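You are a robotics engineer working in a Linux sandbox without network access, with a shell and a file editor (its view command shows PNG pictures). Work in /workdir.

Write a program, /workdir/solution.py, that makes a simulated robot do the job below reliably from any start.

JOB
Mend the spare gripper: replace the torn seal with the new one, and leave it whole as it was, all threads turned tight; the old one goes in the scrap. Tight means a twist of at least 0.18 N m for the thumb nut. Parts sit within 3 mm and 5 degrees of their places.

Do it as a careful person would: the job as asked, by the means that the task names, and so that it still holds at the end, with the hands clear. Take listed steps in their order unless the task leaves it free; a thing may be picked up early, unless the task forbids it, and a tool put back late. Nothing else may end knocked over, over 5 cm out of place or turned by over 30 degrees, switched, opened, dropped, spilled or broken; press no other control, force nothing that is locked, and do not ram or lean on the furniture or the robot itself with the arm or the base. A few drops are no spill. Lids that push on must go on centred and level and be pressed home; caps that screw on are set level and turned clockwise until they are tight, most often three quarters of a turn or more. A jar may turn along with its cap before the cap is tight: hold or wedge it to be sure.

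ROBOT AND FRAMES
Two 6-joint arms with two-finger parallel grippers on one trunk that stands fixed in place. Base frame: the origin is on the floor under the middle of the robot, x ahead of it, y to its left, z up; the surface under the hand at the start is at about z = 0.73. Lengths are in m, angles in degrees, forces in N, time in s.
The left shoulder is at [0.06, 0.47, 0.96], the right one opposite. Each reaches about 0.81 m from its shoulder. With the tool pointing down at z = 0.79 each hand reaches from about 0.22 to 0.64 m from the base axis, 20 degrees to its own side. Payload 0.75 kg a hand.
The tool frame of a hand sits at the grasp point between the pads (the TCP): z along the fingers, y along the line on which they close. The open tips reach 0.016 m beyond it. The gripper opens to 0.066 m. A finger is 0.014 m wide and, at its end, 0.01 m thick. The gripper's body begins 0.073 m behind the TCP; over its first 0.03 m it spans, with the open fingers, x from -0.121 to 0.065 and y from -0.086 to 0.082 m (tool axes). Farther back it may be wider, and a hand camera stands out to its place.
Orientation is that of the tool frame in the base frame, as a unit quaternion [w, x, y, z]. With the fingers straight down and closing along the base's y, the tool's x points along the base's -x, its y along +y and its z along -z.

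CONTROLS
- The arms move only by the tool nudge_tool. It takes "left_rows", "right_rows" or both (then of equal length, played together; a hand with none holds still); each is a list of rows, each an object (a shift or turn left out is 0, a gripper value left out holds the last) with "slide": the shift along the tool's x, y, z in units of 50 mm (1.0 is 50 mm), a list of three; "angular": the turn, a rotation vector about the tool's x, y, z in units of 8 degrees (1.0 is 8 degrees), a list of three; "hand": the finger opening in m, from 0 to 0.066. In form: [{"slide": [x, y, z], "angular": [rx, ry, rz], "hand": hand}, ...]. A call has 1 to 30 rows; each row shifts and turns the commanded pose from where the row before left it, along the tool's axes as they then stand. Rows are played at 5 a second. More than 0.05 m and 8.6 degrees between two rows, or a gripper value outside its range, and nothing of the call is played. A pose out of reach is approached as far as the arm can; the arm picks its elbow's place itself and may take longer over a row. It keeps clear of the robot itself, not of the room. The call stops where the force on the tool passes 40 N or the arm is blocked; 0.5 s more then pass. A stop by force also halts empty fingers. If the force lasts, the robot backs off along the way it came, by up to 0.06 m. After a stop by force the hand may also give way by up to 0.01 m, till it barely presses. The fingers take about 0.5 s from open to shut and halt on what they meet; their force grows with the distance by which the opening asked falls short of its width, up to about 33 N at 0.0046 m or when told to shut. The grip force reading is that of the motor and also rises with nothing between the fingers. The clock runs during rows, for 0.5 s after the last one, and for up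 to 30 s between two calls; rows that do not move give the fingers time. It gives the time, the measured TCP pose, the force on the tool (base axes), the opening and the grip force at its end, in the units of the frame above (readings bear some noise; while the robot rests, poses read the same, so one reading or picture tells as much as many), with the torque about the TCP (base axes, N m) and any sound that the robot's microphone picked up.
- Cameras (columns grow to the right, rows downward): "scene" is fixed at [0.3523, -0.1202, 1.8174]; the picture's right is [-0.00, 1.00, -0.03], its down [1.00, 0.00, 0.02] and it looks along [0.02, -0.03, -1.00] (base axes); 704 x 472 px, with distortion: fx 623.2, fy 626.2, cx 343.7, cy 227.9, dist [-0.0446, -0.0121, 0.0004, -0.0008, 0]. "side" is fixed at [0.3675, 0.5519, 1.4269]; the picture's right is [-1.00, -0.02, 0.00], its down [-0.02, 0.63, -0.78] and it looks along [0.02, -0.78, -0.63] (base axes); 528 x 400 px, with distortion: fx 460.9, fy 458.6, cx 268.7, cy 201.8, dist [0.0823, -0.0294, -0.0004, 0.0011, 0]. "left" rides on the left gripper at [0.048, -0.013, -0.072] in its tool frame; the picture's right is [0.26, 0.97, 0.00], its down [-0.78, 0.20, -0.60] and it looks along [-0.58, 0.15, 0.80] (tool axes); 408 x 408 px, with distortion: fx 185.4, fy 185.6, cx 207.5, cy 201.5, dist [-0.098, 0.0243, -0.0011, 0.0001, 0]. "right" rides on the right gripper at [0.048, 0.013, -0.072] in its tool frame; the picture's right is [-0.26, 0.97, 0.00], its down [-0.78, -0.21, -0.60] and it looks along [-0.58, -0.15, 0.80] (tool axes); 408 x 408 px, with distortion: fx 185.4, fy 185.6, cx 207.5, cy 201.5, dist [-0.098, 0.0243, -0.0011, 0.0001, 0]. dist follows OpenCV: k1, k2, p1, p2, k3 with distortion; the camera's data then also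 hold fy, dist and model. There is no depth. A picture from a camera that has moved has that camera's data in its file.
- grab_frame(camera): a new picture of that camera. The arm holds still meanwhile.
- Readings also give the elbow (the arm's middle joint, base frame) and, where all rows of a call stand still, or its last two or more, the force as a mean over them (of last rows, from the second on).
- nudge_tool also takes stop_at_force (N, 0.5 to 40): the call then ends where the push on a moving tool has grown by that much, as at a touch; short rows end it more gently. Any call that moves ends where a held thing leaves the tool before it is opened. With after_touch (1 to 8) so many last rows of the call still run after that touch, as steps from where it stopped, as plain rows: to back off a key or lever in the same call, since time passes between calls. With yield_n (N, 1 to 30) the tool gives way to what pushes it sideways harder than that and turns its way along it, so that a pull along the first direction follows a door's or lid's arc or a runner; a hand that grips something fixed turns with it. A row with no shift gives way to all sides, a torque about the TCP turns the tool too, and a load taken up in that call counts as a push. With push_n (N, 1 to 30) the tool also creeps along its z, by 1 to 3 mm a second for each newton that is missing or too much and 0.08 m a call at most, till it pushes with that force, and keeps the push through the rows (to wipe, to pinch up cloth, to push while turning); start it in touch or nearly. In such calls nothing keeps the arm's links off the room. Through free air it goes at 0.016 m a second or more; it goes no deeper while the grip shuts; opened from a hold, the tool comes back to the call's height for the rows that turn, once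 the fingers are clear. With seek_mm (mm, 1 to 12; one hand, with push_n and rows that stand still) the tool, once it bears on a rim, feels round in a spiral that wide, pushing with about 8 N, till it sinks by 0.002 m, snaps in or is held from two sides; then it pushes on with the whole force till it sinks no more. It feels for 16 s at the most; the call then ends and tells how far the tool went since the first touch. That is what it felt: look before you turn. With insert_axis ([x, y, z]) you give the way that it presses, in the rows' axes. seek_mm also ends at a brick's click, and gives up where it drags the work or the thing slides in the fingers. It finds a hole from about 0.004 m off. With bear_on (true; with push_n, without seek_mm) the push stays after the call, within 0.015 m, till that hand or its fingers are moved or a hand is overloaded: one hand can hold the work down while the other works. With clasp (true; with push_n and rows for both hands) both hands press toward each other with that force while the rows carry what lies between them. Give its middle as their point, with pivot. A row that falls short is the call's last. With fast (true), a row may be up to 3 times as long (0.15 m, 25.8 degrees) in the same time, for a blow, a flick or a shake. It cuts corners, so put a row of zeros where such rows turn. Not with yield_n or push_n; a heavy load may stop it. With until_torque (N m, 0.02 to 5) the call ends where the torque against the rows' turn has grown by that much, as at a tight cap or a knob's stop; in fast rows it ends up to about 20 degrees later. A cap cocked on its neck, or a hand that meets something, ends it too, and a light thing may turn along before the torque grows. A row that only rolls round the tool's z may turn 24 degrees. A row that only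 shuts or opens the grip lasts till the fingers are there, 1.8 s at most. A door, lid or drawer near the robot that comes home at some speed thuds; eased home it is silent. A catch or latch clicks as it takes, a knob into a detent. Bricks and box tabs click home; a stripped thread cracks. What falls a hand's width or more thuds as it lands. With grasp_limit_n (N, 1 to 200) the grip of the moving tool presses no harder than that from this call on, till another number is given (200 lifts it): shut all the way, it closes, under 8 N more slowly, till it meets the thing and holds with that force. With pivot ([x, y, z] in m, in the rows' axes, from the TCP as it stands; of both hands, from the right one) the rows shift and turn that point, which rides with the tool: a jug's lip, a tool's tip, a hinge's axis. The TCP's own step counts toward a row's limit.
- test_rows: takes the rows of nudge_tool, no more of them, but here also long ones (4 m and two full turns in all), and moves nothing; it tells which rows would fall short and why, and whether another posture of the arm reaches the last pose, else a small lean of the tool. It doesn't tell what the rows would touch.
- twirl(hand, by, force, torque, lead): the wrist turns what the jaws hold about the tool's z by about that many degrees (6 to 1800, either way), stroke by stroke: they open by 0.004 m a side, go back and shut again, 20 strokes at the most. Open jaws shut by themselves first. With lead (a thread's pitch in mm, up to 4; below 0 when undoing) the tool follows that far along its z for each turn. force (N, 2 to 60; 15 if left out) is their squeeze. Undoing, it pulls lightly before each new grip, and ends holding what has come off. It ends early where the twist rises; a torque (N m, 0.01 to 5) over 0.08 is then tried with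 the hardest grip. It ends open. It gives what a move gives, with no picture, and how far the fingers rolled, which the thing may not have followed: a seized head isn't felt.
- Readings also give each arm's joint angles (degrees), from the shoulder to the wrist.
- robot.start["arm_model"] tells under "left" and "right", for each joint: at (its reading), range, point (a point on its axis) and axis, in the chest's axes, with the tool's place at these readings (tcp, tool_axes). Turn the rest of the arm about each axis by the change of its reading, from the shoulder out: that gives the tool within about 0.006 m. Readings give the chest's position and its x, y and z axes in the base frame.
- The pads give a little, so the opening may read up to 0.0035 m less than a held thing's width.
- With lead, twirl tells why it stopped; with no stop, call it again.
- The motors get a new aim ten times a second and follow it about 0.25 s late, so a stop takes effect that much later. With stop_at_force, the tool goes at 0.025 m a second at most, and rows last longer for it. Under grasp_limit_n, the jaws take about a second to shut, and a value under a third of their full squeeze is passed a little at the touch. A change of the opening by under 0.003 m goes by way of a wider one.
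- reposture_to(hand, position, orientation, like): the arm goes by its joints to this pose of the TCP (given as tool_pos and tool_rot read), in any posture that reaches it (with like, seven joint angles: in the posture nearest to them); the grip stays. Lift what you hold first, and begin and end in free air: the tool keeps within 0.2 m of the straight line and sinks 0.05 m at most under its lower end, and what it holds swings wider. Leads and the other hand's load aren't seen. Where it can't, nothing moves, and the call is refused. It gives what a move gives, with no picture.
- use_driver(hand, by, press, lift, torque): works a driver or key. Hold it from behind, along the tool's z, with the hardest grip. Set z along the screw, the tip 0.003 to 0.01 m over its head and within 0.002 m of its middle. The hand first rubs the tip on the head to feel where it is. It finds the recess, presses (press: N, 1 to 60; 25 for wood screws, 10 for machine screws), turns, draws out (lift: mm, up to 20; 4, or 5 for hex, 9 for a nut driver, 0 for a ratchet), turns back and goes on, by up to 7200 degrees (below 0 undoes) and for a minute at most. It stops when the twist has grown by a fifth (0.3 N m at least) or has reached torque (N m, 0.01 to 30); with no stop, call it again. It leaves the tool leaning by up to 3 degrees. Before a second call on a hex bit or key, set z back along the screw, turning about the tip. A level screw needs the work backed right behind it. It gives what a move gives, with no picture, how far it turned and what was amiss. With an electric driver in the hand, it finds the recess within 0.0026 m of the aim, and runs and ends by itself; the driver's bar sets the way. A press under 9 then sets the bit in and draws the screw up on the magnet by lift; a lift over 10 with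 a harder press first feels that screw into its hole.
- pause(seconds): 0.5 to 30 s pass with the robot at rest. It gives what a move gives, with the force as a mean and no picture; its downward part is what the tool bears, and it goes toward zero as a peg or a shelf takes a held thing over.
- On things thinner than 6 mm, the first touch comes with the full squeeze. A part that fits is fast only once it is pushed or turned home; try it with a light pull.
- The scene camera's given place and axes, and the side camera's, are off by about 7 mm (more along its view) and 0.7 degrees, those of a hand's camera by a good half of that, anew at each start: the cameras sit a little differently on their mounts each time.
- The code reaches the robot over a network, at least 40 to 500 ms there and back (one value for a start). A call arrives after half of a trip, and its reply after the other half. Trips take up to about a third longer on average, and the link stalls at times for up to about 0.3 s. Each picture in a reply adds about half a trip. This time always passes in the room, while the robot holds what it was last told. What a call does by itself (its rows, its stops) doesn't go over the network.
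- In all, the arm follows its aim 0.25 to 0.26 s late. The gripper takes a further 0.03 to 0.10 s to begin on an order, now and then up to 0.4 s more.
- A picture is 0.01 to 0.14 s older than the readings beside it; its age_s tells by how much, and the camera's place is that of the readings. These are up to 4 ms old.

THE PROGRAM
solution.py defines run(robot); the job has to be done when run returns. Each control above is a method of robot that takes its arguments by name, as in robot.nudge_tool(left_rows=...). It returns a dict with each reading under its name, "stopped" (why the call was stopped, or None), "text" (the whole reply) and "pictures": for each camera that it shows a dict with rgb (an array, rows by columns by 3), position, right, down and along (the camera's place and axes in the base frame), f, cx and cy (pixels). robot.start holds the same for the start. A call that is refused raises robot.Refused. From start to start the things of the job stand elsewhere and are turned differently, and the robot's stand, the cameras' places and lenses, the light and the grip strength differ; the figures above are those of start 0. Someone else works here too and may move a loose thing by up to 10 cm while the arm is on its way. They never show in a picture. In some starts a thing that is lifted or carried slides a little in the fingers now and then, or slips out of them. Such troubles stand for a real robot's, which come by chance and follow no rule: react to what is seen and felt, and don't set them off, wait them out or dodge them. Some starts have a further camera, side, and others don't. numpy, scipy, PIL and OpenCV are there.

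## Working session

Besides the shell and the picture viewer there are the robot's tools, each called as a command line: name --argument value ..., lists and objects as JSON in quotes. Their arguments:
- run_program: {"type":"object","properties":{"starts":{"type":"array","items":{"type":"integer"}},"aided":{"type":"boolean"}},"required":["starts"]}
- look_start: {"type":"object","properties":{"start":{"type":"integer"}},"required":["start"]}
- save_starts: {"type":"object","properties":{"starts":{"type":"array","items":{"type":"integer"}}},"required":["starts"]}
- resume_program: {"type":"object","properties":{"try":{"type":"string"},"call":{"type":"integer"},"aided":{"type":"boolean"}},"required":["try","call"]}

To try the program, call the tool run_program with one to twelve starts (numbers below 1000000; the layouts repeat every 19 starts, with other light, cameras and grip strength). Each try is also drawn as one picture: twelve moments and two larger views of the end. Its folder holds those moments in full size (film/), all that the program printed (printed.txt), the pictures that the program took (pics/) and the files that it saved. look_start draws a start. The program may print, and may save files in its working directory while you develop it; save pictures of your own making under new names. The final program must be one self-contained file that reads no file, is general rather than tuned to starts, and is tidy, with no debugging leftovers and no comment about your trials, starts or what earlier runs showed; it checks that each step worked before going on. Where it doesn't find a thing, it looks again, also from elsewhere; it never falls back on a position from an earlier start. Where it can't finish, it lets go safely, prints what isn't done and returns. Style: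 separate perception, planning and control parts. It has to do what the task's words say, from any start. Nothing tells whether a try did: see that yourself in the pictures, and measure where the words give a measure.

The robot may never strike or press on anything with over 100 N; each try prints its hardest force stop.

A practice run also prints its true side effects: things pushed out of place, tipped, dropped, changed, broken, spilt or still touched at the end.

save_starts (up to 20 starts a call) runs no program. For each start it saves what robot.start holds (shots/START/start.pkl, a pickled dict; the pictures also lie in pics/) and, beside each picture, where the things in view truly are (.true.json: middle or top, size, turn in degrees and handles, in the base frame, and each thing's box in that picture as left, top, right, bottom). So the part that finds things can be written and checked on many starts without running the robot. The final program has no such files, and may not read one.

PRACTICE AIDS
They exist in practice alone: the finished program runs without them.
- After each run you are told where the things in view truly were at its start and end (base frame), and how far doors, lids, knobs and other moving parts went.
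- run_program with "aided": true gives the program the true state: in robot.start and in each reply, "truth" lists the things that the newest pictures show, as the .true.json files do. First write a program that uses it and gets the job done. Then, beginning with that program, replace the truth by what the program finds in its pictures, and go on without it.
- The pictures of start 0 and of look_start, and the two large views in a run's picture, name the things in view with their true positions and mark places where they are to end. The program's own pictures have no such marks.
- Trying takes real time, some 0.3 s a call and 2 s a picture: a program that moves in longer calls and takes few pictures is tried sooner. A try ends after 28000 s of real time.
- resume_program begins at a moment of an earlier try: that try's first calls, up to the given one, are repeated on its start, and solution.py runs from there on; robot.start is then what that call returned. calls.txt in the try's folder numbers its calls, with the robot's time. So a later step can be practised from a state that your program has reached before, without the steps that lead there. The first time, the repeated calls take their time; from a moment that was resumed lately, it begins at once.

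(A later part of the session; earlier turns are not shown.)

```bash
cd /workdir && ls runs/048_start156/pics/*_right.png | tr '\n' ' ' | sed 's#runs/048_start156/pics/##g; s#_right.png##g'; echo; cat src/f_planning.py
```

```text
000 002 007 010 014 025 038 041 053 056 115 118 167 170 172 174 177 179 181 184 191 194 196 198 201 203 206 209 213 216 220 222 226 229 231 235 238 240 242 245 248 251 253 256 259 261 263 265 268 270 272 274 277 279 282 285 289 291 293 295 297 299 301 304 307 309 312 314 316 319 321 323 326 328 331 333 336 338 341 343 346 348 352 354 357 


# ----------------------------------------------------------------------------
# Planning: grasps, places and routes that keep clear of everything
# ----------------------------------------------------------------------------

SIDE = 0.62                                              # the arms keep within this far of the robot's middle
PLATFORM = box(0.2, 0.8, 0, 0.885, (-0.007, 0))
BOUNDS = [PLATFORM, *(box(1, 0.2, 0, 2, (0, side * (SIDE + 0.2))) for side in (1, -1))]
WRIST = np.concatenate([
    lattice(mm(*range(-45, 41, 12)), mm(*range(-88, 89, 11)), mm(-69)),
    lattice(mm(*range(-125, -45, 11)), mm(*range(-30, 31, 12)), mm(-69)),
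    lattice(mm(46, 58, 70), mm(*range(-30, 31, 12)), mm(-62)),
    lattice(mm(-125, 70), mm(-30, -10, 10, 30), mm(-85, -105, -125)),
    lattice(mm(-45, -15, 15, 40), mm(-88, 88), mm(-85, -105)),
    lattice(mm(-45, 0, 45), mm(-45, 0, 45), mm(-140, -170, -200, -230))])


@lru_cache(64)
def hand_points(opening):
    """Points all over the hand, in the tool's frame."""
    jaws = []
    for z in np.arange(16, -70, -7):
        low, high, thick = (np.interp(-z, [-16, 15, 33, 60], values)
                            for values in ([-7, -13, -19, -28], [8, 14.5, 18, 22], [10, 15, 24, 36]))
        across = opening / 2 + np.linspace(0, thick, 3) * MM
        jaws.append(lattice(np.linspace(low, high, 3) * MM, np.r_[across, -across], [z * MM]))
    return np.concatenate([*jaws, WRIST])


def thing_points(kind):
    """Points all over the box round a thing, in its own frame."""
    low, high = kind.hull.min(0), kind.hull.max(0)
    return lattice(*(np.linspace(a, b, 2 + int((b - a) / (11 * MM))) for a, b in zip(low, high)))


def loaded_points(arm, opening):
    """Points all over a hand and what it holds, in the tool's frame."""
    load = [apply(arm.held.T, thing_points(arm.held.thing.kind))] if arm.held else []
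    return np.concatenate([hand_points(opening), *load])


class Terrain:
    """How high everything on the bench reaches over each cell of the map, with a margin all round."""

    def __init__(self, bench, without=None, margin=3.5 * MM):
        self.level = bench.level
        low, raised = np.zeros((2, *MAP_SHAPE), np.float32)
        if bench.tray.loose is not None:
            paint(low, map_pixels(apply(bench.where(bench.tray), TRAY_BOTTOM)), TRAY_FLOOR, 0)
        for corners in sorted([*BOUNDS, *bench.solids(without)], key=lambda corners: corners[:, 2].max()):
            paint(raised if corners[:, 2].min() > self.level + BODY_UNDER - MM else low, map_pixels(corners),
                  corners[:, 2].max() - self.level + 0.75 * margin, margin)
        self.floor, self.roof = np.maximum(bench.strange, low), BODY_UNDER - margin
        self.height = np.maximum(self.floor, raised)
        self.empty, self.airy = (cv2.distanceTransform(np.uint8(free), cv2.DIST_L2, 5) * CELL
                                 for free in (bench.bare & (self.height == 0), self.height < 70 * MM))

    def clearance(self, T, points):
        points = apply(T, points)
        return (points[:, 2] - self.level - self.height[cells(points)]).min()

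    def room(self, T, points):
        """Like clearance, but the points may also lie under the spare gripper's body."""
        points = apply(T, points)
        z, where = points[:, 2] - self.level, cells(points)
        return np.maximum(z - self.height[where], np.minimum(z - self.floor[where], self.roof - z)).min()

    def grounded(self, kind, T):
        """The pose let down or raised on to the table or the tray's floor, if it is near that."""
        floor = self.level + min(self.floor[cells(apply(T, kind.middle))], TRAY_FLOOR)
        height = apply(T, kind.hull)[:, 2].min() - floor
        return shift(z=-height) @ T if height < 5 * MM else T


class Grasp:
    """A pose of the tool in a thing's frame. It may be taken `spare` less deep; `ready` ones suit the seat."""

    def __init__(self, centre, closing, approach, lean, depth, spare, width, cost, ready):
        approach = rot(np.array(closing) * lean * DEG) @ approach
        self.T = pose(centre + (depth - TIP_REACH) * approach, np.c_[np.cross(closing, approach), closing, approach])
        self.spare, self.width, self.cost, self.ready = spare, width, cost, ready
        self.opening, self.release = min(OPEN, width + 20 * MM), min(OPEN, width + 10 * MM)


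DOWN = (0, 0, -1)
LEANS = (0, 12, 20, 28, 35, 42, 49, 55, 66, 78, 90, 102, 114, 125, 131, 138, 145, 152, 166, 180)


def lean_cost(lean):
    """Askew grasps cost more, and most of all those that cannot stand a thing upright or tip an upturned one over."""
    return 0.08 * (lean > 0) + 0.001 * min(lean, 50) + 0.15 * (55 < lean < 125 or lean > 145)


def slab_grasps(kind):
    width, thick = np.ptp(kind.hull, axis=0)[[0, 2]]
    return [Grasp(mm(0, along, 0), (side, 0, 0), DOWN, lean, depth, depth + thick - 5 * MM, width,
                  0.004 * abs(along) + 0.005 * abs(lean) - 8 * depth, abs(along) <= 20 and abs(lean) <= 20)
            for along in (0, 10, -10, 20, -20, 35, -35, 50, -50, 64, -64) for lean in range(-50, 51, 10)
            for depth in (mm(3.5) if kind is PLATE else mm(3.5, 9)) for side in (1, -1)]


def nut_grasps():
    """By the rim or, on one that lies on its side, by the two faces."""
    rim = [Grasp(mm(0, 0, 10), (side, 0, 0), DOWN, -side * lean, *mm(5.5, 6.5, 24.5), lean_cost(lean), lean == 0)
           for lean in LEANS for side in (1, -1) if lean or side > 0]
    return rim + [Grasp(mm(0, 0, 8), (0, 0, side), (0, -1, 0), 0, 8 * MM, 6 * MM, NUT_HIGH, 0.45, False)
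                  for side in (1, -1)]


def finger_grasps():
    """By the blade or the socket, across the finger's width or its thickness."""
    grasps = []
    for side in (1, -1):
        wide, thin = (side, 0, 0), (0, side, 0)
        for lean in [way * lean for lean in LEANS for way in (1, -1) if lean or way > 0]:
            best = mm(0, -3, 45), wide, 8, 19.5, 0.25 * (side > 0 and lean == 0), lean == 0
            for centre, closing, depth, width, cost, ready in (
                    best, (mm(0, -6, 62), wide, 6, 19.5, 0.3, False), (mm(0, -4, 44), thin, 5, 16, 0.4, False),
                    (mm(0, 0, 18), wide, 5, 25.5, 0.3, False), (mm(0, 0, 18), thin, 5, 24, 0.3, False)):
                grasps.append(Grasp(centre, closing, DOWN, lean, depth * MM, 6.5 * MM, width * MM,
                                    cost + lean_cost(abs(lean)), ready))
    return grasps


GRASPS = {kind: sorted(grasps, key=lambda grasp: grasp.cost) for kind, grasps in [
    (NUT, nut_grasps()), (FINGER, finger_grasps()),
    *((kind, slab_grasps(kind)) for kind in (PLATE, NEW_SEAL, TORN_SEAL))]}


class Hold:
    """How a hand holds a thing, or is going to: T is the thing's pose in the tool's frame."""

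    def __init__(self, thing, grasp, T):
        self.thing, self.grasp, self.T = thing, grasp, T


class Plan:
    """Which arm takes the thing from its place with the tool where, and at which pose it lets it go."""

    def __init__(self, arm, hold, place, tool, goal, cost):
        self.arm, self.hold, self.place, self.tool, self.goal, self.cost = arm, hold, place, tool, goal, cost
        self.final = False


def backed(T, distance):
    return T @ shift(z=-distance)


def hover_height(hold):
    """How far back from a grasp the finger tips are clear of the thing."""
    return min(TIP_REACH - apply(hold.T, hold.thing.kind.hull)[:, 2].min() + 30 * MM, 70 * MM)


def strain(arm, T):
    """A cost for how near a pose comes to the arm's limits; infinite beyond them."""
    room = arm.linkage.room(arm.linkage.angles(T) - arm.calibration.offsets(arm.side))
    return np.inf if room < 3 * DEG else 0.12 * max(0.0, 1 - room / (20 * DEG))


def forearm_clear(arm, T, terrain):
    elbow, wrist = arm.linkage.chain(arm.linkage.angles(T))[1][2:4]
    girth = mm(0, 0, -45) + lattice(mm(-35, 0, 35), mm(-35, 0, 35), [0])
    return terrain.clearance(np.eye(4), (np.linspace(elbow, wrist, 14)[:, None] + girth).reshape(-1, 3)) > 0


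def roll_of(arm, T):
    return arm.linkage.angles(T)[5]


def points_down(T):
    """Whether a pose of the tool is steep enough to work with."""
    return T[2, 2] < -np.cos(56 * DEG) and abs(T[2, 1]) < np.sin(40 * DEG)


def grasps_for(kind, rest):
    """The grasps with which a thing can be laid down in that rest."""
    return [grasp for grasp in GRASPS[kind] if points_down(rest @ grasp.T)]


def ready_grasps(kind, bound=np.inf):
    return [grasp for grasp in GRASPS[kind] if grasp.ready and grasp.cost <= bound]


def feasible_grasps(arm, thing, place, terrain, grasps):
    """Those of the grasps that this arm can make on a thing at this place, as (cost, tool pose, hold)."""
    for grasp in grasps:
        for alike in thing.kind.alike if thing.kind is NUT else [np.eye(4)]:
            T = place @ alike @ grasp.T
            if not points_down(T):
                continue
            points = hand_points(grasp.opening)
            short = max(0.0, 1.5 * MM - terrain.room(T, points)) / -T[2, 2]
            if short > grasp.spare:
                continue
            cost = grasp.cost + max(strain(arm, T), strain(arm, backed(T, 45 * MM)))
            if cost == np.inf:
                continue
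            T = backed(T, short)
            hold = Hold(thing, grasp, inv(T) @ place @ alike)
            if (all(terrain.room(backed(T, back), points) > 0 for back in mm(0, 15, 30)) and
                    terrain.clearance(backed(T, hover_height(hold)), points) > 0 and forearm_clear(arm, T, terrain)):
                repeats = sum(np.linalg.norm(gap(T, other)[3:]) < 25 * DEG for other in thing.tried)
                yield cost + 16 * short + 0.15 * repeats, T, hold


def askew(hold, goal):
    """Where the hand would have to lean far, a small thing is let go tilted and drops into place."""
    kind, T = hold.thing.kind, goal @ inv(hold.T)
    lean, most = np.arcsin(T[2, 0]), {NUT: 20 * DEG, FINGER: 12 * DEG}.get(kind, 0)
    angle = np.clip(lean - np.clip(lean, -38 * DEG, 27 * DEG), -most, most)
    if not angle:
        return goal
    tilted = T @ turn(y=-angle) @ hold.T
    move = apply(goal, kind.middle) - apply(tilted, kind.middle)
    return shift(*move[:2], apply(goal, kind.hull)[:, 2].min() - apply(tilted, kind.hull)[:, 2].min()) @ tilted


def best_goal(arm, hold, start, goals, terrain, bound=np.inf):
    """The cheapest of the goals (cost, pose) at which the hand can let the thing go, and its cost."""
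    best, back, roll = None, inv(hold.T), roll_of(arm, start)
    points = hand_points(hold.grasp.release)
    for cost, goal in goals:
        if cost >= bound:
            break
        if not points_down(goal @ back):
            continue
        goal = askew(hold, goal)
        T = goal @ back
        cost += strain(arm, T) + 0.04 * abs(roll_of(arm, T) - roll)
        if cost < bound and strain(arm, backed(T, 45 * MM)) < np.inf:
            short = max(0.0, -terrain.clearance(T, points))
            T, cost = shift(z=short) @ T, cost + 6 * short + 60 * max(short - 4.5 * MM, 0)
            if (short < 9 * MM and cost < bound and terrain.clearance(backed(T, 30 * MM), points) > 0 and
                    forearm_clear(arm, T, terrain)):
                best, bound = shift(z=short) @ goal, cost
    return best, bound


def plan_transfer(arm, thing, place, goals, terrain, grasps):
    """The cheapest pair of a grasp and a goal, or None."""
    plan = None
    for cost, T, hold in feasible_grasps(arm, thing, place, terrain, grasps) if goals else ():
        bound = plan.cost if plan else np.inf
        if hold.grasp.cost + goals[0][0] + 0.05 >= bound:
            break
        cost += 0.02 * abs(roll_of(arm, T) - arm.q[5])
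        goal, rest = best_goal(arm, hold, T, goals, terrain, bound - cost)
        if goal is not None and cost + rest < bound:
            plan = Plan(arm, hold, place, T, goal, cost + rest)
    return plan


def seat_goals(bench, thing):
    return [(0.0, bench.stand @ bench.seat_of(thing) @ alike) for alike in thing.kind.alike]


def tray_goals(bench):
    """Poses for a seal in the tray: flat in its middle if the hand has room there."""
    goals = [(0.01 * abs(x) + 0.003 * abs(y) + 0.02 * abs(tilt),
              bench.where(bench.tray) @ shift(x * MM, y * MM, TRAY_FLOOR) @ TORN_SEAL.resting((0, tilt)) @ alike)
             for x in (0, 5, -5) for y in (0, 14, -14) for tilt in (0, 8, -8, 16, -16, 24, -24)
             for alike in TORN_SEAL.alike]
    return sorted(goals, key=lambda goal: goal[0])


def distance_to_lane(points, start, end):
    lane = end - start
    part = np.clip(np.sum((points - start) * lane, -1) / (np.sum(lane * lane, -1) + 1e-9), 0, 1)
    return np.linalg.norm(points - start - part[..., None] * lane, axis=-1)


def spot_costs(bench, thing, spots, near):
    """Spots cost more the longer the ways to and from them are, and the more they are in other things' ways."""
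    kind, home = thing.kind, bench.stand[:2, 3]
    out = np.linalg.norm(spots - home, axis=1)
    cost = (0.5 if kind.slab else 0.25) * (out + np.linalg.norm(spots - near[:2], axis=1)) + np.maximum(out - 0.33, 0)
    for other in bench.things:
        for place in (None if other.seated else bench.where(other), other.spot) if other is not thing else ():
            if place is not None:
                there, sizes = place[:2, 3], np.minimum([kind.radius, other.kind.radius], 0.06)
                tall = (kind is FINGER) != (other.kind is FINGER)
                away = np.minimum(distance_to_lane(spots, home, there), distance_to_lane(there, home, spots))
                cost += (2 if tall else 0.5) * np.maximum(sizes.max() + 35 * MM - away, 0)
                apart = sizes.sum() + (80 if tall and (kind.slab or other.kind.slab) else 45) * MM
                cost += 6 * np.maximum(apart - np.linalg.norm(spots - there, axis=1), 0)
    return cost


def table_goals(bench, thing, worker, arm, terrain, rest, near):
    """Poses on the bare table that the arm reaches, and from which the worker can take the thing on."""
    kind, roomy = thing.kind, Terrain(bench, thing, 10 * MM)
    onward = ready_grasps(kind, 0.04) if rest[2, 2] > 0.9 else grasps_for(kind, kind.rests[int(rest[2, 2] < -0.9)])
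    spots = lattice(*(np.arange(low, high, 0.01) for low, high in zip(MAP_LOW, MAP_HIGH)), [bench.level])
    reach = np.max([np.linalg.norm((spots - each.linkage.shoulder)[:, :2], axis=1) for each in (worker, arm)], 0)
    usable = (terrain.empty[cells(spots)] > (35 if kind.slab else 25) * MM) & (reach < 0.6)
    spots, reach = spots[usable], reach[usable]
    costs = spot_costs(bench, thing, spots[:, :2], near) + np.maximum(reach - 0.48, 0) + 6 * np.maximum(reach - 0.54, 0)
    for room, wanted in ((terrain.empty, 55 * MM), (terrain.airy, 115 * MM)):
        costs += 3 * np.maximum(wanted - room[cells(spots)], 0)
    turns = [turn(z=yaw * DEG) @ rest for yaw in range(0, 360, 15 if kind.slab else 30)]
    footprints = np.array([apply(T, thing_points(kind)) for T in turns])
    goals, tried = [], np.zeros((0, 3))
    for k in np.argsort(costs):
        if sum(cost < costs[k] + 0.1 for cost, _ in goals) > 90 or len(tried) > 120:
            break
        if np.all(np.linalg.norm(tried - spots[k], axis=1) > 19 * MM):
            tried = np.r_[tried, spots[k:k + 1]]
            for j in np.flatnonzero(terrain.empty[cells(spots[k] + footprints)].min(1) > 12 * MM):
                goal = shift(*spots[k]) @ turns[j]
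                again = (extra + cost for ground, extra in ((roomy, 0), (terrain, 0.3))
                         for cost, _, _ in feasible_grasps(worker, thing, goal, ground, onward) if cost < 0.45)
                goals += [(costs[k] + cost, goal) for cost in islice(again, 1)]
    return sorted(goals, key=lambda goal: goal[0])


def plan_move(bench, arms, thing, destination):
    """The next move toward the destination: straight there, or else to the table for a better grasp."""
    worker, kind, terrain = arms[0], thing.kind, Terrain(bench, thing)
    place = bench.where(thing) if thing.seated else terrain.grounded(kind, bench.where(thing))
    if destination != "table":
        goals, grasps = ((seat_goals(bench, thing), ready_grasps(kind)) if destination == "seat" else
                         (tray_goals(bench), GRASPS[kind]))
        plan = plan_transfer(worker, thing, place, goals, terrain, grasps)
        if plan:
            plan.final = True
            return plan
    for rest in kind.rests:
        grasps, plans = grasps_for(kind, rest), []
        for arm in arms:
            if any(feasible_grasps(arm, thing, place, terrain, grasps)):
                goals = table_goals(bench, thing, worker, arm, terrain, rest, place[:3, 3])
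                plans.append(plan_transfer(arm, thing, place, goals, terrain, grasps))
        if any(plans):
            return min(filter(None, plans), key=lambda plan: plan.cost)
    return None


def adjusted(bench, plan):
    """The plan's grasp on the thing as it is now seen to lie; None if that differs much, or leaves the hand no room."""
    thing = plan.hold.thing
    moved, T = gap(plan.place, bench.where(thing)), bench.where(thing) @ inv(plan.place) @ plan.tool
    if np.linalg.norm(moved[:3]) > 9 * MM or np.linalg.norm(moved[3:]) > 9 * DEG:
        return None
    level = shift(z=plan.tool[2, 3] - T[2, 3]) @ T
    cramped = Terrain(bench, thing, 1 * MM).room(level, hand_points(plan.hold.grasp.opening)) < -4 * MM
    return None if cramped and not thing.seated else T


def reserve_spots(bench, worker, helper):
    """Keeps the nearest room for the cover plate, and room where the new seal can change hands."""
    for thing, arm in ((bench.seal, helper), (bench.plate, worker)):
        near, terrain = bench.where(thing)[:3, 3], Terrain(bench, thing)
        goals = table_goals(bench, thing, worker, arm, terrain, thing.kind.rests[0], near)
        thing.spot = goals[0][1] if goals else None


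def way_out(arm, bench):
    """The shortest level shift that brings a held thing out from under the spare gripper's body, or None."""
    points = apply(inv(bench.stand) @ arm.tool @ arm.held.T, thing_points(arm.held.thing.kind))
    points = points[points[:, 2] < BODY_TOP - 10 * MM]
    if not len(points):
        return None
    outward = np.arctan2(*points.mean(0)[1::-1])
    terrain, hand = Terrain(bench), hand_points(arm.width)
    for distance in np.arange(0, 0.1, 3 * MM):
        for angle in outward + np.array([0, 20, -20, 40, -40, 60, -60]) * DEG:
            away = distance * rot((0, 0, angle))[:, 0]
            if np.all(np.abs(points + away)[:, :2] < PLATE.hull.max(0)[:2] + 9 * MM, 1).any():
                continue
            move = shift(*bench.stand[:3, :3] @ away)
            if not distance or terrain.clearance(shift(z=6 * MM) @ move @ arm.tool, hand) > -3 * MM:
                return move if distance else None
    return None


def inward(points):
    """The shift along y that brings the points well within the sides of the work space."""
    limit = SIDE - 8 * MM
    return max(-limit - points[:, 1].min(), 0) + min(limit - points[:, 1].max(), 0)


def route(arm, goal, terrain, points, margin):
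    """Poses that lead to the goal as low as they can, drawn taut over whatever is in the way."""
    track = [arm.tool, *trace(arm.tool, goal, arm.angles_for, 12 * MM)]
    aside = [0, *(inward(apply(T, points)) for T in track[1:-1]), 0]
    track = [shift(y=y) @ T for y, T in zip(aside, track)]
    heights = [min(T[2, 3] + max(0.0, margin - terrain.clearance(T, points)),
                   max(track[0][2, 3], goal[2, 3], terrain.level + 0.27 - (points @ T[2, :3]).min())) for T in track]
    poses, here = [], 0
    while True:
        poses.append(shift(z=heights[here] - track[here][2, 3]) @ track[here])
        if here == len(track) - 1:
            return poses
        ahead = 1 + np.flatnonzero([*aside[here + 1:-1], 1])[0]
        slopes = (np.array(heights[here + 1:][:ahead]) - heights[here]) / np.arange(1, ahead + 1)
        here += 1 + np.flatnonzero(slopes > slopes.max() - 0.1 * MM)[-1]


def viewpoint(arm, target, height, terrain, yaw=0.0):
    """A pose from which the hand's camera has a point in sight: over it, or as near as the arm gets. Or None."""
    outward = unit(target[:2] - arm.linkage.shoulder[:2])
    facing, points = np.arctan2(outward[1], outward[0]), loaded_points(arm, OPEN)
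    for back in np.arange(0, 0.26, 0.03):
        T = upright((*(target[:2] - back * outward), terrain.level + height), yaw + facing * min(back / 0.09, 1)) @ FLIP
        T = shift(z=np.clip(30 * MM - terrain.clearance(T, points), 0, max(0.33 - height, 0))) @ T
        if strain(arm, T) < 0.06 and terrain.clearance(T, points) > 20 * MM:
            return T
    return None


def search_pattern(centre, stand):
    """Looks that cover the spare gripper and ever wider rings round a point, as (target, height, yaw, radius)."""
    def ring(radius, angles):
        targets = [centre + radius * rot((0, 0, angle * DEG))[:, 0] for angle in angles]
        return np.maximum(targets, (PLATFORM[:, 0].max() + 0.03, -SIDE, 0))

    angles = np.array([180, 60, -60, 120, -120, 0])
    return [(centre, 0.2, 0, 0.12), (centre, 0.2, 90, 0.15), (stand, 0.27, 0, 0.12), (centre, 0.2, -90, 0.15),
            *((target, 0.2, 0, 0.15) for target in ring(0.11, angles)),
            *((target, 0.28, 0, 0.2) for target in ring(0.22, angles)),
            *((target, 0.15, angle / 2, 0.15) for target, angle in zip(ring(0.08, angles - 30), angles - 30)),
            *((target, 0.24, 45, 0.2) for target in ring(0.33, range(0, 360, 40)))]


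def home_of(arm):
    return upright((0.3, 0.75 * arm.linkage.shoulder[1], TABLE + 0.32)) @ FLIP
```

```bash
cd /workdir && cat src/f_rake.py src/d_zeyes.py
```

```text
# ----------------------------------------------------------------------------
# Planning: pushing a thing out of a nook in which the hand cannot take it
# ----------------------------------------------------------------------------

RAKE_GRASPS = [Grasp(mm(0, -7, 68), (side, 0, 0), DOWN, 0, 6 * MM, 0, 19.5 * MM, 0, False) for side in (1, -1)]
PRONGS, RUN_UP, STEP_IN = 12 * MM, 9 * MM, 45 * MM       # the jaws' opening; the ways to the thing and down behind it
SLIDES = np.arange(0.015, 0.26, 0.015)


def attitudes(leans, stride):
    """Turns of the tool that lean it so far any way round, at yaws a stride apart; each with its lean."""
    return [(lean, turn(*lean * DEG * rot((0, 0, bearing * DEG))[:, 0]) @ turn(z=yaw * DEG) @ FLIP)
            for lean in leans for bearing in range(0, 360 if lean else 1, 45) for yaw in range(0, 360, stride)]


STANCES = sorted(((0.004 * lean + 0.04 * abs(stance[0, 1]) + 10 * abs(aside) + 12 * height, stance, aside, height)
                  for lean, stance in attitudes((0, 10, 20, 32), 90) for aside in mm(0, 8, -8)
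                  for height in mm(4.5, 8.5, 35)), key=lambda stance: stance[0])


class Pusher:
    """An arm's bare jaws or, with the plan that takes it by its tip, a loose finger that reaches deeper."""

    def __init__(self, arm, rake=None):
        self.arm, self.rake, self.cost = arm, rake, 0.3 if rake else 0.0
        self.opening = None if rake else PRONGS
        self.points = hand_points(rake.hold.grasp.width if rake else PRONGS)
        if rake:
            self.points = np.r_[self.points, apply(rake.hold.T, thing_points(FINGER))]

    def fits(self, T, terrain):
        return terrain.room(T, self.points) > 0 and strain(self.arm, T) < 0.1

    def gets_away(self, T, terrain):
        above = backed(T, STEP_IN)
        return (terrain.clearance(above, self.points) > 0 and strain(self.arm, above) < 0.1 and
                self.fits(backed(T, STEP_IN / 2), terrain) and forearm_clear(self.arm, T, terrain))

    def starts(self, points, way, terrain):
        """Poses of the tool with which it stands right behind the points, as (cost, pose), the cheapest first."""
        lowest = points[:, 2].min()
        ground = lowest if lowest > terrain.level + BODY_UNDER else terrain.level
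        frame = upright((*points.mean(0)[:2], ground), np.arctan2(way[1], way[0]))
        rear, top = apply(inv(frame), points)[:, 0].min(), points[:, 2].max() - ground
        for cost, stance, aside, height in STANCES:
            turned = apply(stance, self.points)
            above = turned[:, 2] - turned[:, 2].min()
            pushing = above < top - height
            if height < top - 4 * MM and np.all(self.points[pushing, 2] > WRIST[:, 2].max()):
                T = frame @ shift(rear - RUN_UP - turned[pushing, 0].max(), aside - turned[above < 6 * MM, 1].mean(),
                                  height - turned[:, 2].min()) @ stance
                if self.fits(T, terrain) and self.gets_away(T, terrain):
                    yield self.cost + cost, T


class Claw(Pusher):
    """An arm's shut jaws, whose tips bear on a slot or a hole of a slab at this place to drag it off a wall."""

    def __init__(self, arm, place, terrain):
        super().__init__(arm)
        self.cost, self.opening, self.points, self.poses = 0.1, 0.0, hand_points(0), []
        for lean, stance in attitudes((0, 12, 22, 32, 42, 50), 30):
            tips = apply(stance, self.points)
            tips = tips[tips[:, 2] < tips[:, 2].min() + 4 * MM]
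            for along in (SLOT_Y, -SLOT_Y, STUD_Y, -STUD_Y):
                T = shift(*apply(place, (0, along, 7.5 * MM)) - (*tips.mean(0)[:2], tips[:, 2].min())) @ stance
                if self.fits(T, terrain) and self.gets_away(T, terrain):
                    self.poses.append((self.cost + 0.003 * lean + abs(along), T))

    def starts(self, points, way, terrain):
        return sorted(self.poses, key=lambda start: start[0])


def openness(arms, point, terrain):
    """The share of the ways round in which a hand could stand upright on the table at a point."""
    poses = [upright((*point[:2], terrain.level + 25 * MM), yaw * DEG) @ FLIP for yaw in range(0, 360, 30)]
    return np.mean([terrain.clearance(T, hand_points(OPEN)) > 0 and min(strain(arm, T) for arm in arms) < 0.06
                    for T in poses])


def slides(bench, arms, thing, terrain):
    """The directions in which a thing can slide, each with the merits of where it gets to, step by step.
    A slab that leans on something is best pushed off it."""
    kind, base, tight = thing.kind, bench.height_of(thing), Terrain(bench, thing, 0.0)
    barriers = np.where(bench.inland, tight.height if base > BODY_UNDER else tight.floor, np.inf) + bench.level
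    place, core = bench.where(thing), thing_points(kind)
    core = apply(place, core - np.clip(core - kind.middle, -4 * MM, 4 * MM))
    core = core[barriers[cells(core)] < core[:, 2] + 3 * MM]
    downhill = kind.slab * np.sign(place[2, 2]) * place[:3, 2]

    def free(move):
        swept = core + np.linspace(0, 1, 2 + int(np.linalg.norm(move) / (3 * MM)))[:, None, None] * move
        return np.all(barriers[cells(swept)] < core[:, 2] + 3 * MM)

    def merit(way, length):
        end = apply(place, kind.middle) + length * way
        out = min(np.linalg.norm((end - bench.stand[:3, 3])[:2]), 0.15)
        room = np.sqrt(openness(arms, end, terrain)) + 3 * out + 8 * min(terrain.empty[cells(end)], 25 * MM)
        room += 10 * min(end[0] - PLATFORM[:, 0].max(), 0.1)
        return room + 30 * min(length, 0.045) * (way @ downhill) - 1.2 * length - (length < 0.025)

    for angle in np.arange(0, 360, 15) * DEG:
        way = rot((0, 0, angle))[:, 0]
        merits = [merit(way, length) for length in takewhile(lambda length: free(length * way), SLIDES)]
        if len(merits) > 1:
            yield way, merits


def plan_push(bench, arms, thing):
    """What to push a thing with, and the tool's poses where the stroke starts and ends; or None."""
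    before, after, pushers = Terrain(bench), Terrain(bench, thing), [Pusher(arm) for arm in arms]
    for finger, arm in product(bench.fingers, arms):
        if finger is not thing and finger.loose is not None:
            place, terrain = bench.where(finger), Terrain(bench, finger)
            pushers += [Pusher(arm, Plan(arm, hold, place, T, place, cost))
                        for cost, T, hold in islice(feasible_grasps(arm, finger, place, terrain, RAKE_GRASPS), 1)]
    pushers += [Claw(arm, bench.where(thing), after) for arm in arms if thing.kind.slab]
    points = apply(bench.where(thing), thing_points(thing.kind))

    @lru_cache(None)
    def still_stuck(*move):
        T = shift(*move) @ bench.where(thing)
        T = shift(z=bench.ground(apply(T, thing.kind.middle), thing) - bench.level - bench.height_of(thing)) @ T
        return not any(any(feasible_grasps(arm, thing, T, after, GRASPS[thing.kind])) for arm in arms)

    best, bound = None, -np.inf
    ways = sorted(slides(bench, arms, thing, after), key=lambda slide: -max(slide[1]))
    for (way, merits), pusher in product(ways, pushers):
        for cost, start in pusher.starts(points, way, before) if max(merits) - pusher.cost > bound else ():
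            if max(merits) - cost <= bound:
                break
            for length, merit in zip(SLIDES, merits):
                end = shift(*(length + RUN_UP) * way) @ start
                if not pusher.fits(end, after):
                    break
                if merit - cost > bound and pusher.gets_away(end, after):
                    worth = merit - cost - 0.6 * still_stuck(*length * way)
                    if worth > bound:
                        best, bound = (pusher, start, end), worth
    return best


# ----------------------------------------------------------------------------
# Perception: reading the hands' pictures
# ----------------------------------------------------------------------------

class View:
    """A hand camera's picture, with the arm's angles and the jaws that stand in its way."""

    def __init__(self, arm, data):
        self.arm, self.picture = arm, Picture(data)
        self.q = arm.linkage.angles(self.picture.reported @ inv(arm.given_mount))
        self.jaws = jaws_shape(arm.width)

    @property
    def camera(self):
        return self.arm.calibration.true_tool(self.arm.side, self.q) @ self.arm.mount

    def top(self, level, low=MAP_LOW, high=MAP_HIGH):
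        return TopView(self.picture, self.camera, level, low, high)

    def hand(self, with_load=True):
        """What of the hand and its load is in the way, for fit_shape."""
        tool, held = inv(self.arm.mount), self.arm.held
        load = [(held.thing.kind.shape, tool @ held.T, 2 * MM)] if held and with_load else []
        return [(self.jaws, tool, 1.5 * MM), *load]


def refit(picture, shape, T, covariance, blockers, rounds=2):
    """Fits a shape in rounds of shrinking doubt."""
    fit = None
    for k in range(rounds):
        fit = fit_shape(picture, shape, T, covariance / 3 ** k, blockers)
        if fit is None:
            return None
        T = fit.T
    return fit


def about(point, covariance):
    """A pose covariance whose turns are about a point."""
    return adjoint(shift(*point)) @ covariance @ adjoint(shift(*point)).T


def fit_mount(arm, views):
    """Where the hand's camera truly sits, from the outline of the jaws in its pictures."""
    given = inv(arm.given_mount)
    covariance = adjoint(arm.given_mount) @ spread((3, 3, 6), 0.3) @ adjoint(arm.given_mount).T
    twists = []
    for view in views:
        rough = [fit_shape(view.picture, view.jaws, shift(*offset) @ given, covariance / 2)
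                 for offset in lattice(mm(-3.5, 3.5), mm(-3.5, 3.5), mm(-14, -7, 0, 7, 14))]
        fit = max((polish(view.picture, view.jaws, fit.T, given, np.linalg.inv(covariance), ()) for fit in rough),
                  key=lambda fit: fit.score)
        if fit.match > 0.8:
            twists.append(gap(given, fit.T))
    return inv(given @ step(np.mean(twists, 0))) if twists else arm.given_mount


def tiles_round(centre, radius, level, half=40 * MM):
    steps = np.arange(-np.ceil(radius / half / 2 - 0.5), radius / half / 2 + 0.5) * 2 * half
    return [((centre[0] + x, centre[1] + y, level), half) for x in steps for y in steps
            if np.hypot(x, y) < radius + half and MAP_LOW[0] + 0.05 < centre[0] + x < MAP_HIGH[0]]


def coloured_tiles(top, tiles, colour, height, reach):
    """The tiles near which the picture has the colour, for something that high over them."""
    pixels = np.argwhere(colour(top.lab) & top.valid)[::3, ::-1]
    kept = []
    for centre, half in tiles:
        middle = apply(inv(top.camera), np.add(centre, (0, 0, height)))
        size = (half + reach) * top.K[0, 0] / max(middle[2], 0.02)
        if np.sum(np.abs(pixels - top.project(middle)).max(1) < size) > 6:
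            kept.append((centre, half))
    return kept


def distinct(poses, middle, count):
    """The first few poses that differ from each other."""
    kept = []
    for T in poses:
        if len(kept) < count and all(np.linalg.norm(apply(T, middle) - apply(other, middle)) > 12 * MM or
                                     np.abs(np.abs(np.diag(T.T @ other)[:3]) - 1).max() > 0.05 or
                                     T[:3, 2] @ other[:3, 2] < 0 for other in kept):
            kept.append(T)
    return kept


class Eyes:
    """Keeps the bench and the arms' calibration up to date from the hands' pictures."""

    GOOD, SURE, CLEAR, FEWEST = 0.6, 0.7, 0.8, 18

    def __init__(self, bench):
        self.bench, self.calibration = bench, bench.calibration
        self.found_stand = False

    def sight_stand(self, view):
        """Takes the spare gripper as a landmark, if the picture shows it well."""
        arm, shape = view.arm, self.bench.assembly()
        if not arm.sightings:
            fit = self.sweep_for_stand(view, shape)
        else:
            T, covariance = self.calibration.expect(arm.side, view.q, arm.mount)
            fit = refit(view.picture, shape, T, covariance, view.hand(), 1 + (arm.sightings < 4))
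        if fit is None or fit.match < self.GOOD or fit.count < (70 if arm.sightings else 200):
            return False
        if not self.found_stand:
            T = view.camera @ fit.T
            self.calibration.place_stand(upright((*T[:2, 3], TABLE), yaw_of(T)))
            self.found_stand = True
        self.calibration.update(arm.side, view.q, arm.mount, fit)
        arm.sightings += 1
        return True

    def sweep_for_stand(self, view, shape):
        if self.found_stand:
            tiles = tiles_round(self.bench.stand[:2, 3], 0.08, TABLE)
            yaws = yaw_of(self.bench.stand) + np.arange(-12, 13, 6) * DEG
        else:
            tiles, yaws = tiles_round(view.camera[:2, 3], 0.36, TABLE), np.arange(-90, 90, 6) * DEG
        top = view.top(TABLE)
        tiles = coloured_tiles(top, tiles, is_brass if self.bench.nuts[0].seated else is_pale, PLATE_TOP, STUD_Y)
        poses = sweep(top, shape, [turn(z=yaw) for yaw in yaws], tiles, 3 * MM)
        covariance = about((0, 0, PLATE_TOP), spread((7, 7, 12), 4))
        fits = [refit(view.picture, shape, inv(view.camera) @ T, covariance, view.hand())
                for T in distinct(poses, (0, 0, 0), 4)]
        return max(filter(None, fits), key=lambda fit: fit.score, default=None)

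    def blockers(self, view, thing):
        stand = inv(view.camera) @ self.bench.stand
        others = [(other.kind.shape, stand @ other.loose, -1 * MM) for other in self.bench.things
                  if other is not thing and other.loose is not None and other.kind is not TRAY]
        return [*view.hand(), (self.bench.assembly(thing), stand, -1 * MM), *others]

    def shows(self, view, thing):
        """Whether enough of a thing would be in sight to tell that it is where it is thought to be."""
        T = inv(view.camera) @ self.bench.where(thing)
        return Outline(view.picture, thing.kind.shape, T, self.blockers(view, thing)).weight.sum() > 1.2 * self.FEWEST

    def believable(self, view, kind, fit, blockers, fewest, match):
        """Whether enough of a thing's edges were found, and its colour lies between them."""
        if fit is None or fit.match < match or fit.count < fewest:
            return False
        seen = apply(fit.T, kind.skin)
        seen = seen[view.picture.inside(view.picture.project(seen))]
        for shape, place, margin in blockers:
            seen = seen[~shape.hides(inv(place)[:3, 3], apply(inv(place), seen), margin)]
        if len(seen) < 2:
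            return False
        return kind.colour(view.picture.sample(view.picture.lab, view.picture.project(seen))).mean() > kind.share

    def best_of(self, view, thing, poses, covariance, fewest=FEWEST, match=GOOD):
        """The thing's pose, fitted from whichever of the poses the picture bears out best, or None."""
        blockers, kind = self.blockers(view, thing), thing.kind
        fits = [refit(view.picture, kind.shape, inv(view.camera) @ T, about(kind.middle, covariance), blockers)
                for T in poses]
        fits = [fit for fit in fits if self.believable(view, kind, fit, blockers, fewest, match) and
                not self.bench.taken(thing, view.camera @ fit.T)]
        if not fits:
            return None
        T = tidied(kind, view.camera @ max(fits, key=lambda fit: fit.score).T)
        return T if kind.slab else self.rested(view, thing, T)

    def rested(self, view, thing, T):
        """A small thing's bearing is seen better than its distance: moves it along the sight on to what it lies on."""
        bench, kind = self.bench, thing.kind
        sight, lowest = apply(T, kind.middle) - view.camera[:3, 3], apply(T, kind.hull)[:, 2].min()
        doubt = (25 if kind is NUT else 10) * MM
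        slant = sight[:2] / sight[2] * min(1.0, (np.linalg.norm(sight) * sight[2] / 0.007) ** 2)

        def at(level):
            return shift(*slant * (level - lowest), level - lowest) @ T if abs(level - lowest) < doubt else T

        moved = at((bench.stand @ bench.seat_of(thing))[2, 3])
        if bench.sits(thing, moved):
            return moved
        moved = T
        for _ in range(2):
            moved = at(bench.ground((*apply(moved, kind.middle)[:2], lowest + doubt / 2), thing))
        return moved

    def locate(self, view, thing):
        """The pose of a thing that lies within a few millimetres of where it is thought to be, or None."""
        T = self.bench.where(thing)
        from_above = unit(view.camera[:3, 3] - T[:3, 3])[2] > 0.5
        poses = [T, T @ NUT_REVERSED] if thing.kind is NUT and not thing.seated and from_above else [T]
        return self.best_of(view, thing, poses, spread(4, (1.5, 1.5, 4)))

    def verify(self, view, thing):
        """Notes where exactly a thing lies; false if the view shows that it is not about where it was."""
        if self.bench.height_of(thing) > BODY_UNDER:
            self.sight_stand(view)
        if thing.fast:
            return True
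        T = self.locate(view, thing)
        if T is not None:
            self.bench.note(thing, T)
        elif self.shows(view, thing):
            self.bench.lose(thing, self.bench.where(thing)[:3, 3])
            return False
        return True

    def search(self, view, thing, centre, radius, leaning=False, match=GOOD):
        """The pose of a thing that lies anywhere within the radius, on the table or on the spare gripper, or None."""
        bench, kind = self.bench, thing.kind
        reach = radius + 0.22
        top = view.top(bench.level, np.maximum(centre[:2] - reach, MAP_LOW - 0.1), centre[:2] + reach)
        tiles = tiles_round(centre, radius, bench.level + (7 * MM if kind is NEW_SEAL else 0))
        if thing.last_seen is not None and kind is not TRAY:
            heights = [POST_TOP] if kind.slab else [PLATE_TOP]
            tiles += [(apply(bench.stand, (0, y, z)), 36 * MM) for y in (-40 * MM, 40 * MM) for z in heights]
        tiles = coloured_tiles(top, tiles, kind.colour, 10 * MM, 10 * MM)
        poses = [] if thing.seat is None else [bench.stand @ bench.seat_of(thing)]
        for rest in kind.rests + (kind.leans if leaning else []):
            turns = kind.turned(rest)
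            found = (T for T in sweep(top, kind.shape, turns, tiles, 3 * MM) if not bench.taken(thing, T))
            for T in distinct(found, kind.middle, 4 if rest is kind.rests[0] else 2):
                spot = apply(T, kind.middle) - apply(rest, kind.middle)
                poses += [shift(*spot) @ turned for turned in turns] if kind is NUT else [T]
        fewest = 20 if kind is NUT else min(0.2 * len(kind.shape.point), 70)
        return self.best_of(view, thing, poses, spread((4, 4, 7), 8 if leaning else (2, 2, 4)), fewest,
                            match if kind.slab else self.SURE)

    def sight_tray(self, view):
        """Notes more exactly where the tray stands, if the picture was taken near it."""
        tray = self.bench.tray
        T = self.bench.where(tray)
        if T is not None and np.linalg.norm((view.camera - T)[:2, 3]) < 0.2:
            T = self.search(view, tray, T[:3, 3], 0.03, match=self.CLEAR)
            if T is not None:
                self.bench.note(tray, T)

    def check_hold(self, view):
        """Finds how the held thing sits between the jaws."""
        arm, hold = view.arm, view.arm.held
        kind = hold.thing.kind
        for covariance in (spread((1.5, 1.5, 3), 1.5), spread((4, 4, 6), 7)):
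            fit = refit(view.picture, kind.shape, inv(arm.mount) @ hold.T, covariance, view.hand(False), 1)
            if fit and fit.match > self.GOOD:
                T = arm.mount @ fit.T
                straight = kind is NUT and T[:3, 2] @ hold.T[:3, 2] > np.cos(5 * DEG)
                hold.T = pose(T[:3, 3], hold.T[:3, :3]) if straight else T
                return True
        return False


def tidied(kind, T):
    """The pose set upright if it nearly is. A nut may also lie flat or on its rim, and has its x level."""
    R, axis = T[:3, :3], T[:3, 2]
    if kind is NUT:
        plumb, level = abs(axis[2]) > np.cos(24 * DEG), abs(axis[2]) < np.sin(24 * DEG)
        axis = unit(axis * (not plumb, not plumb, not level))
        across = np.array([1.0, 0, 0]) if plumb else unit(np.cross((0, 0, 1), axis))
        R = np.c_[across, np.cross(axis, across), axis]
    elif tilt_of(T) < (2 if kind.slab else 14) * DEG or kind is TRAY:
        R = rot((0, 0, yaw_of(T)))
    return pose(apply(T, kind.middle) - R @ kind.middle, R)
```

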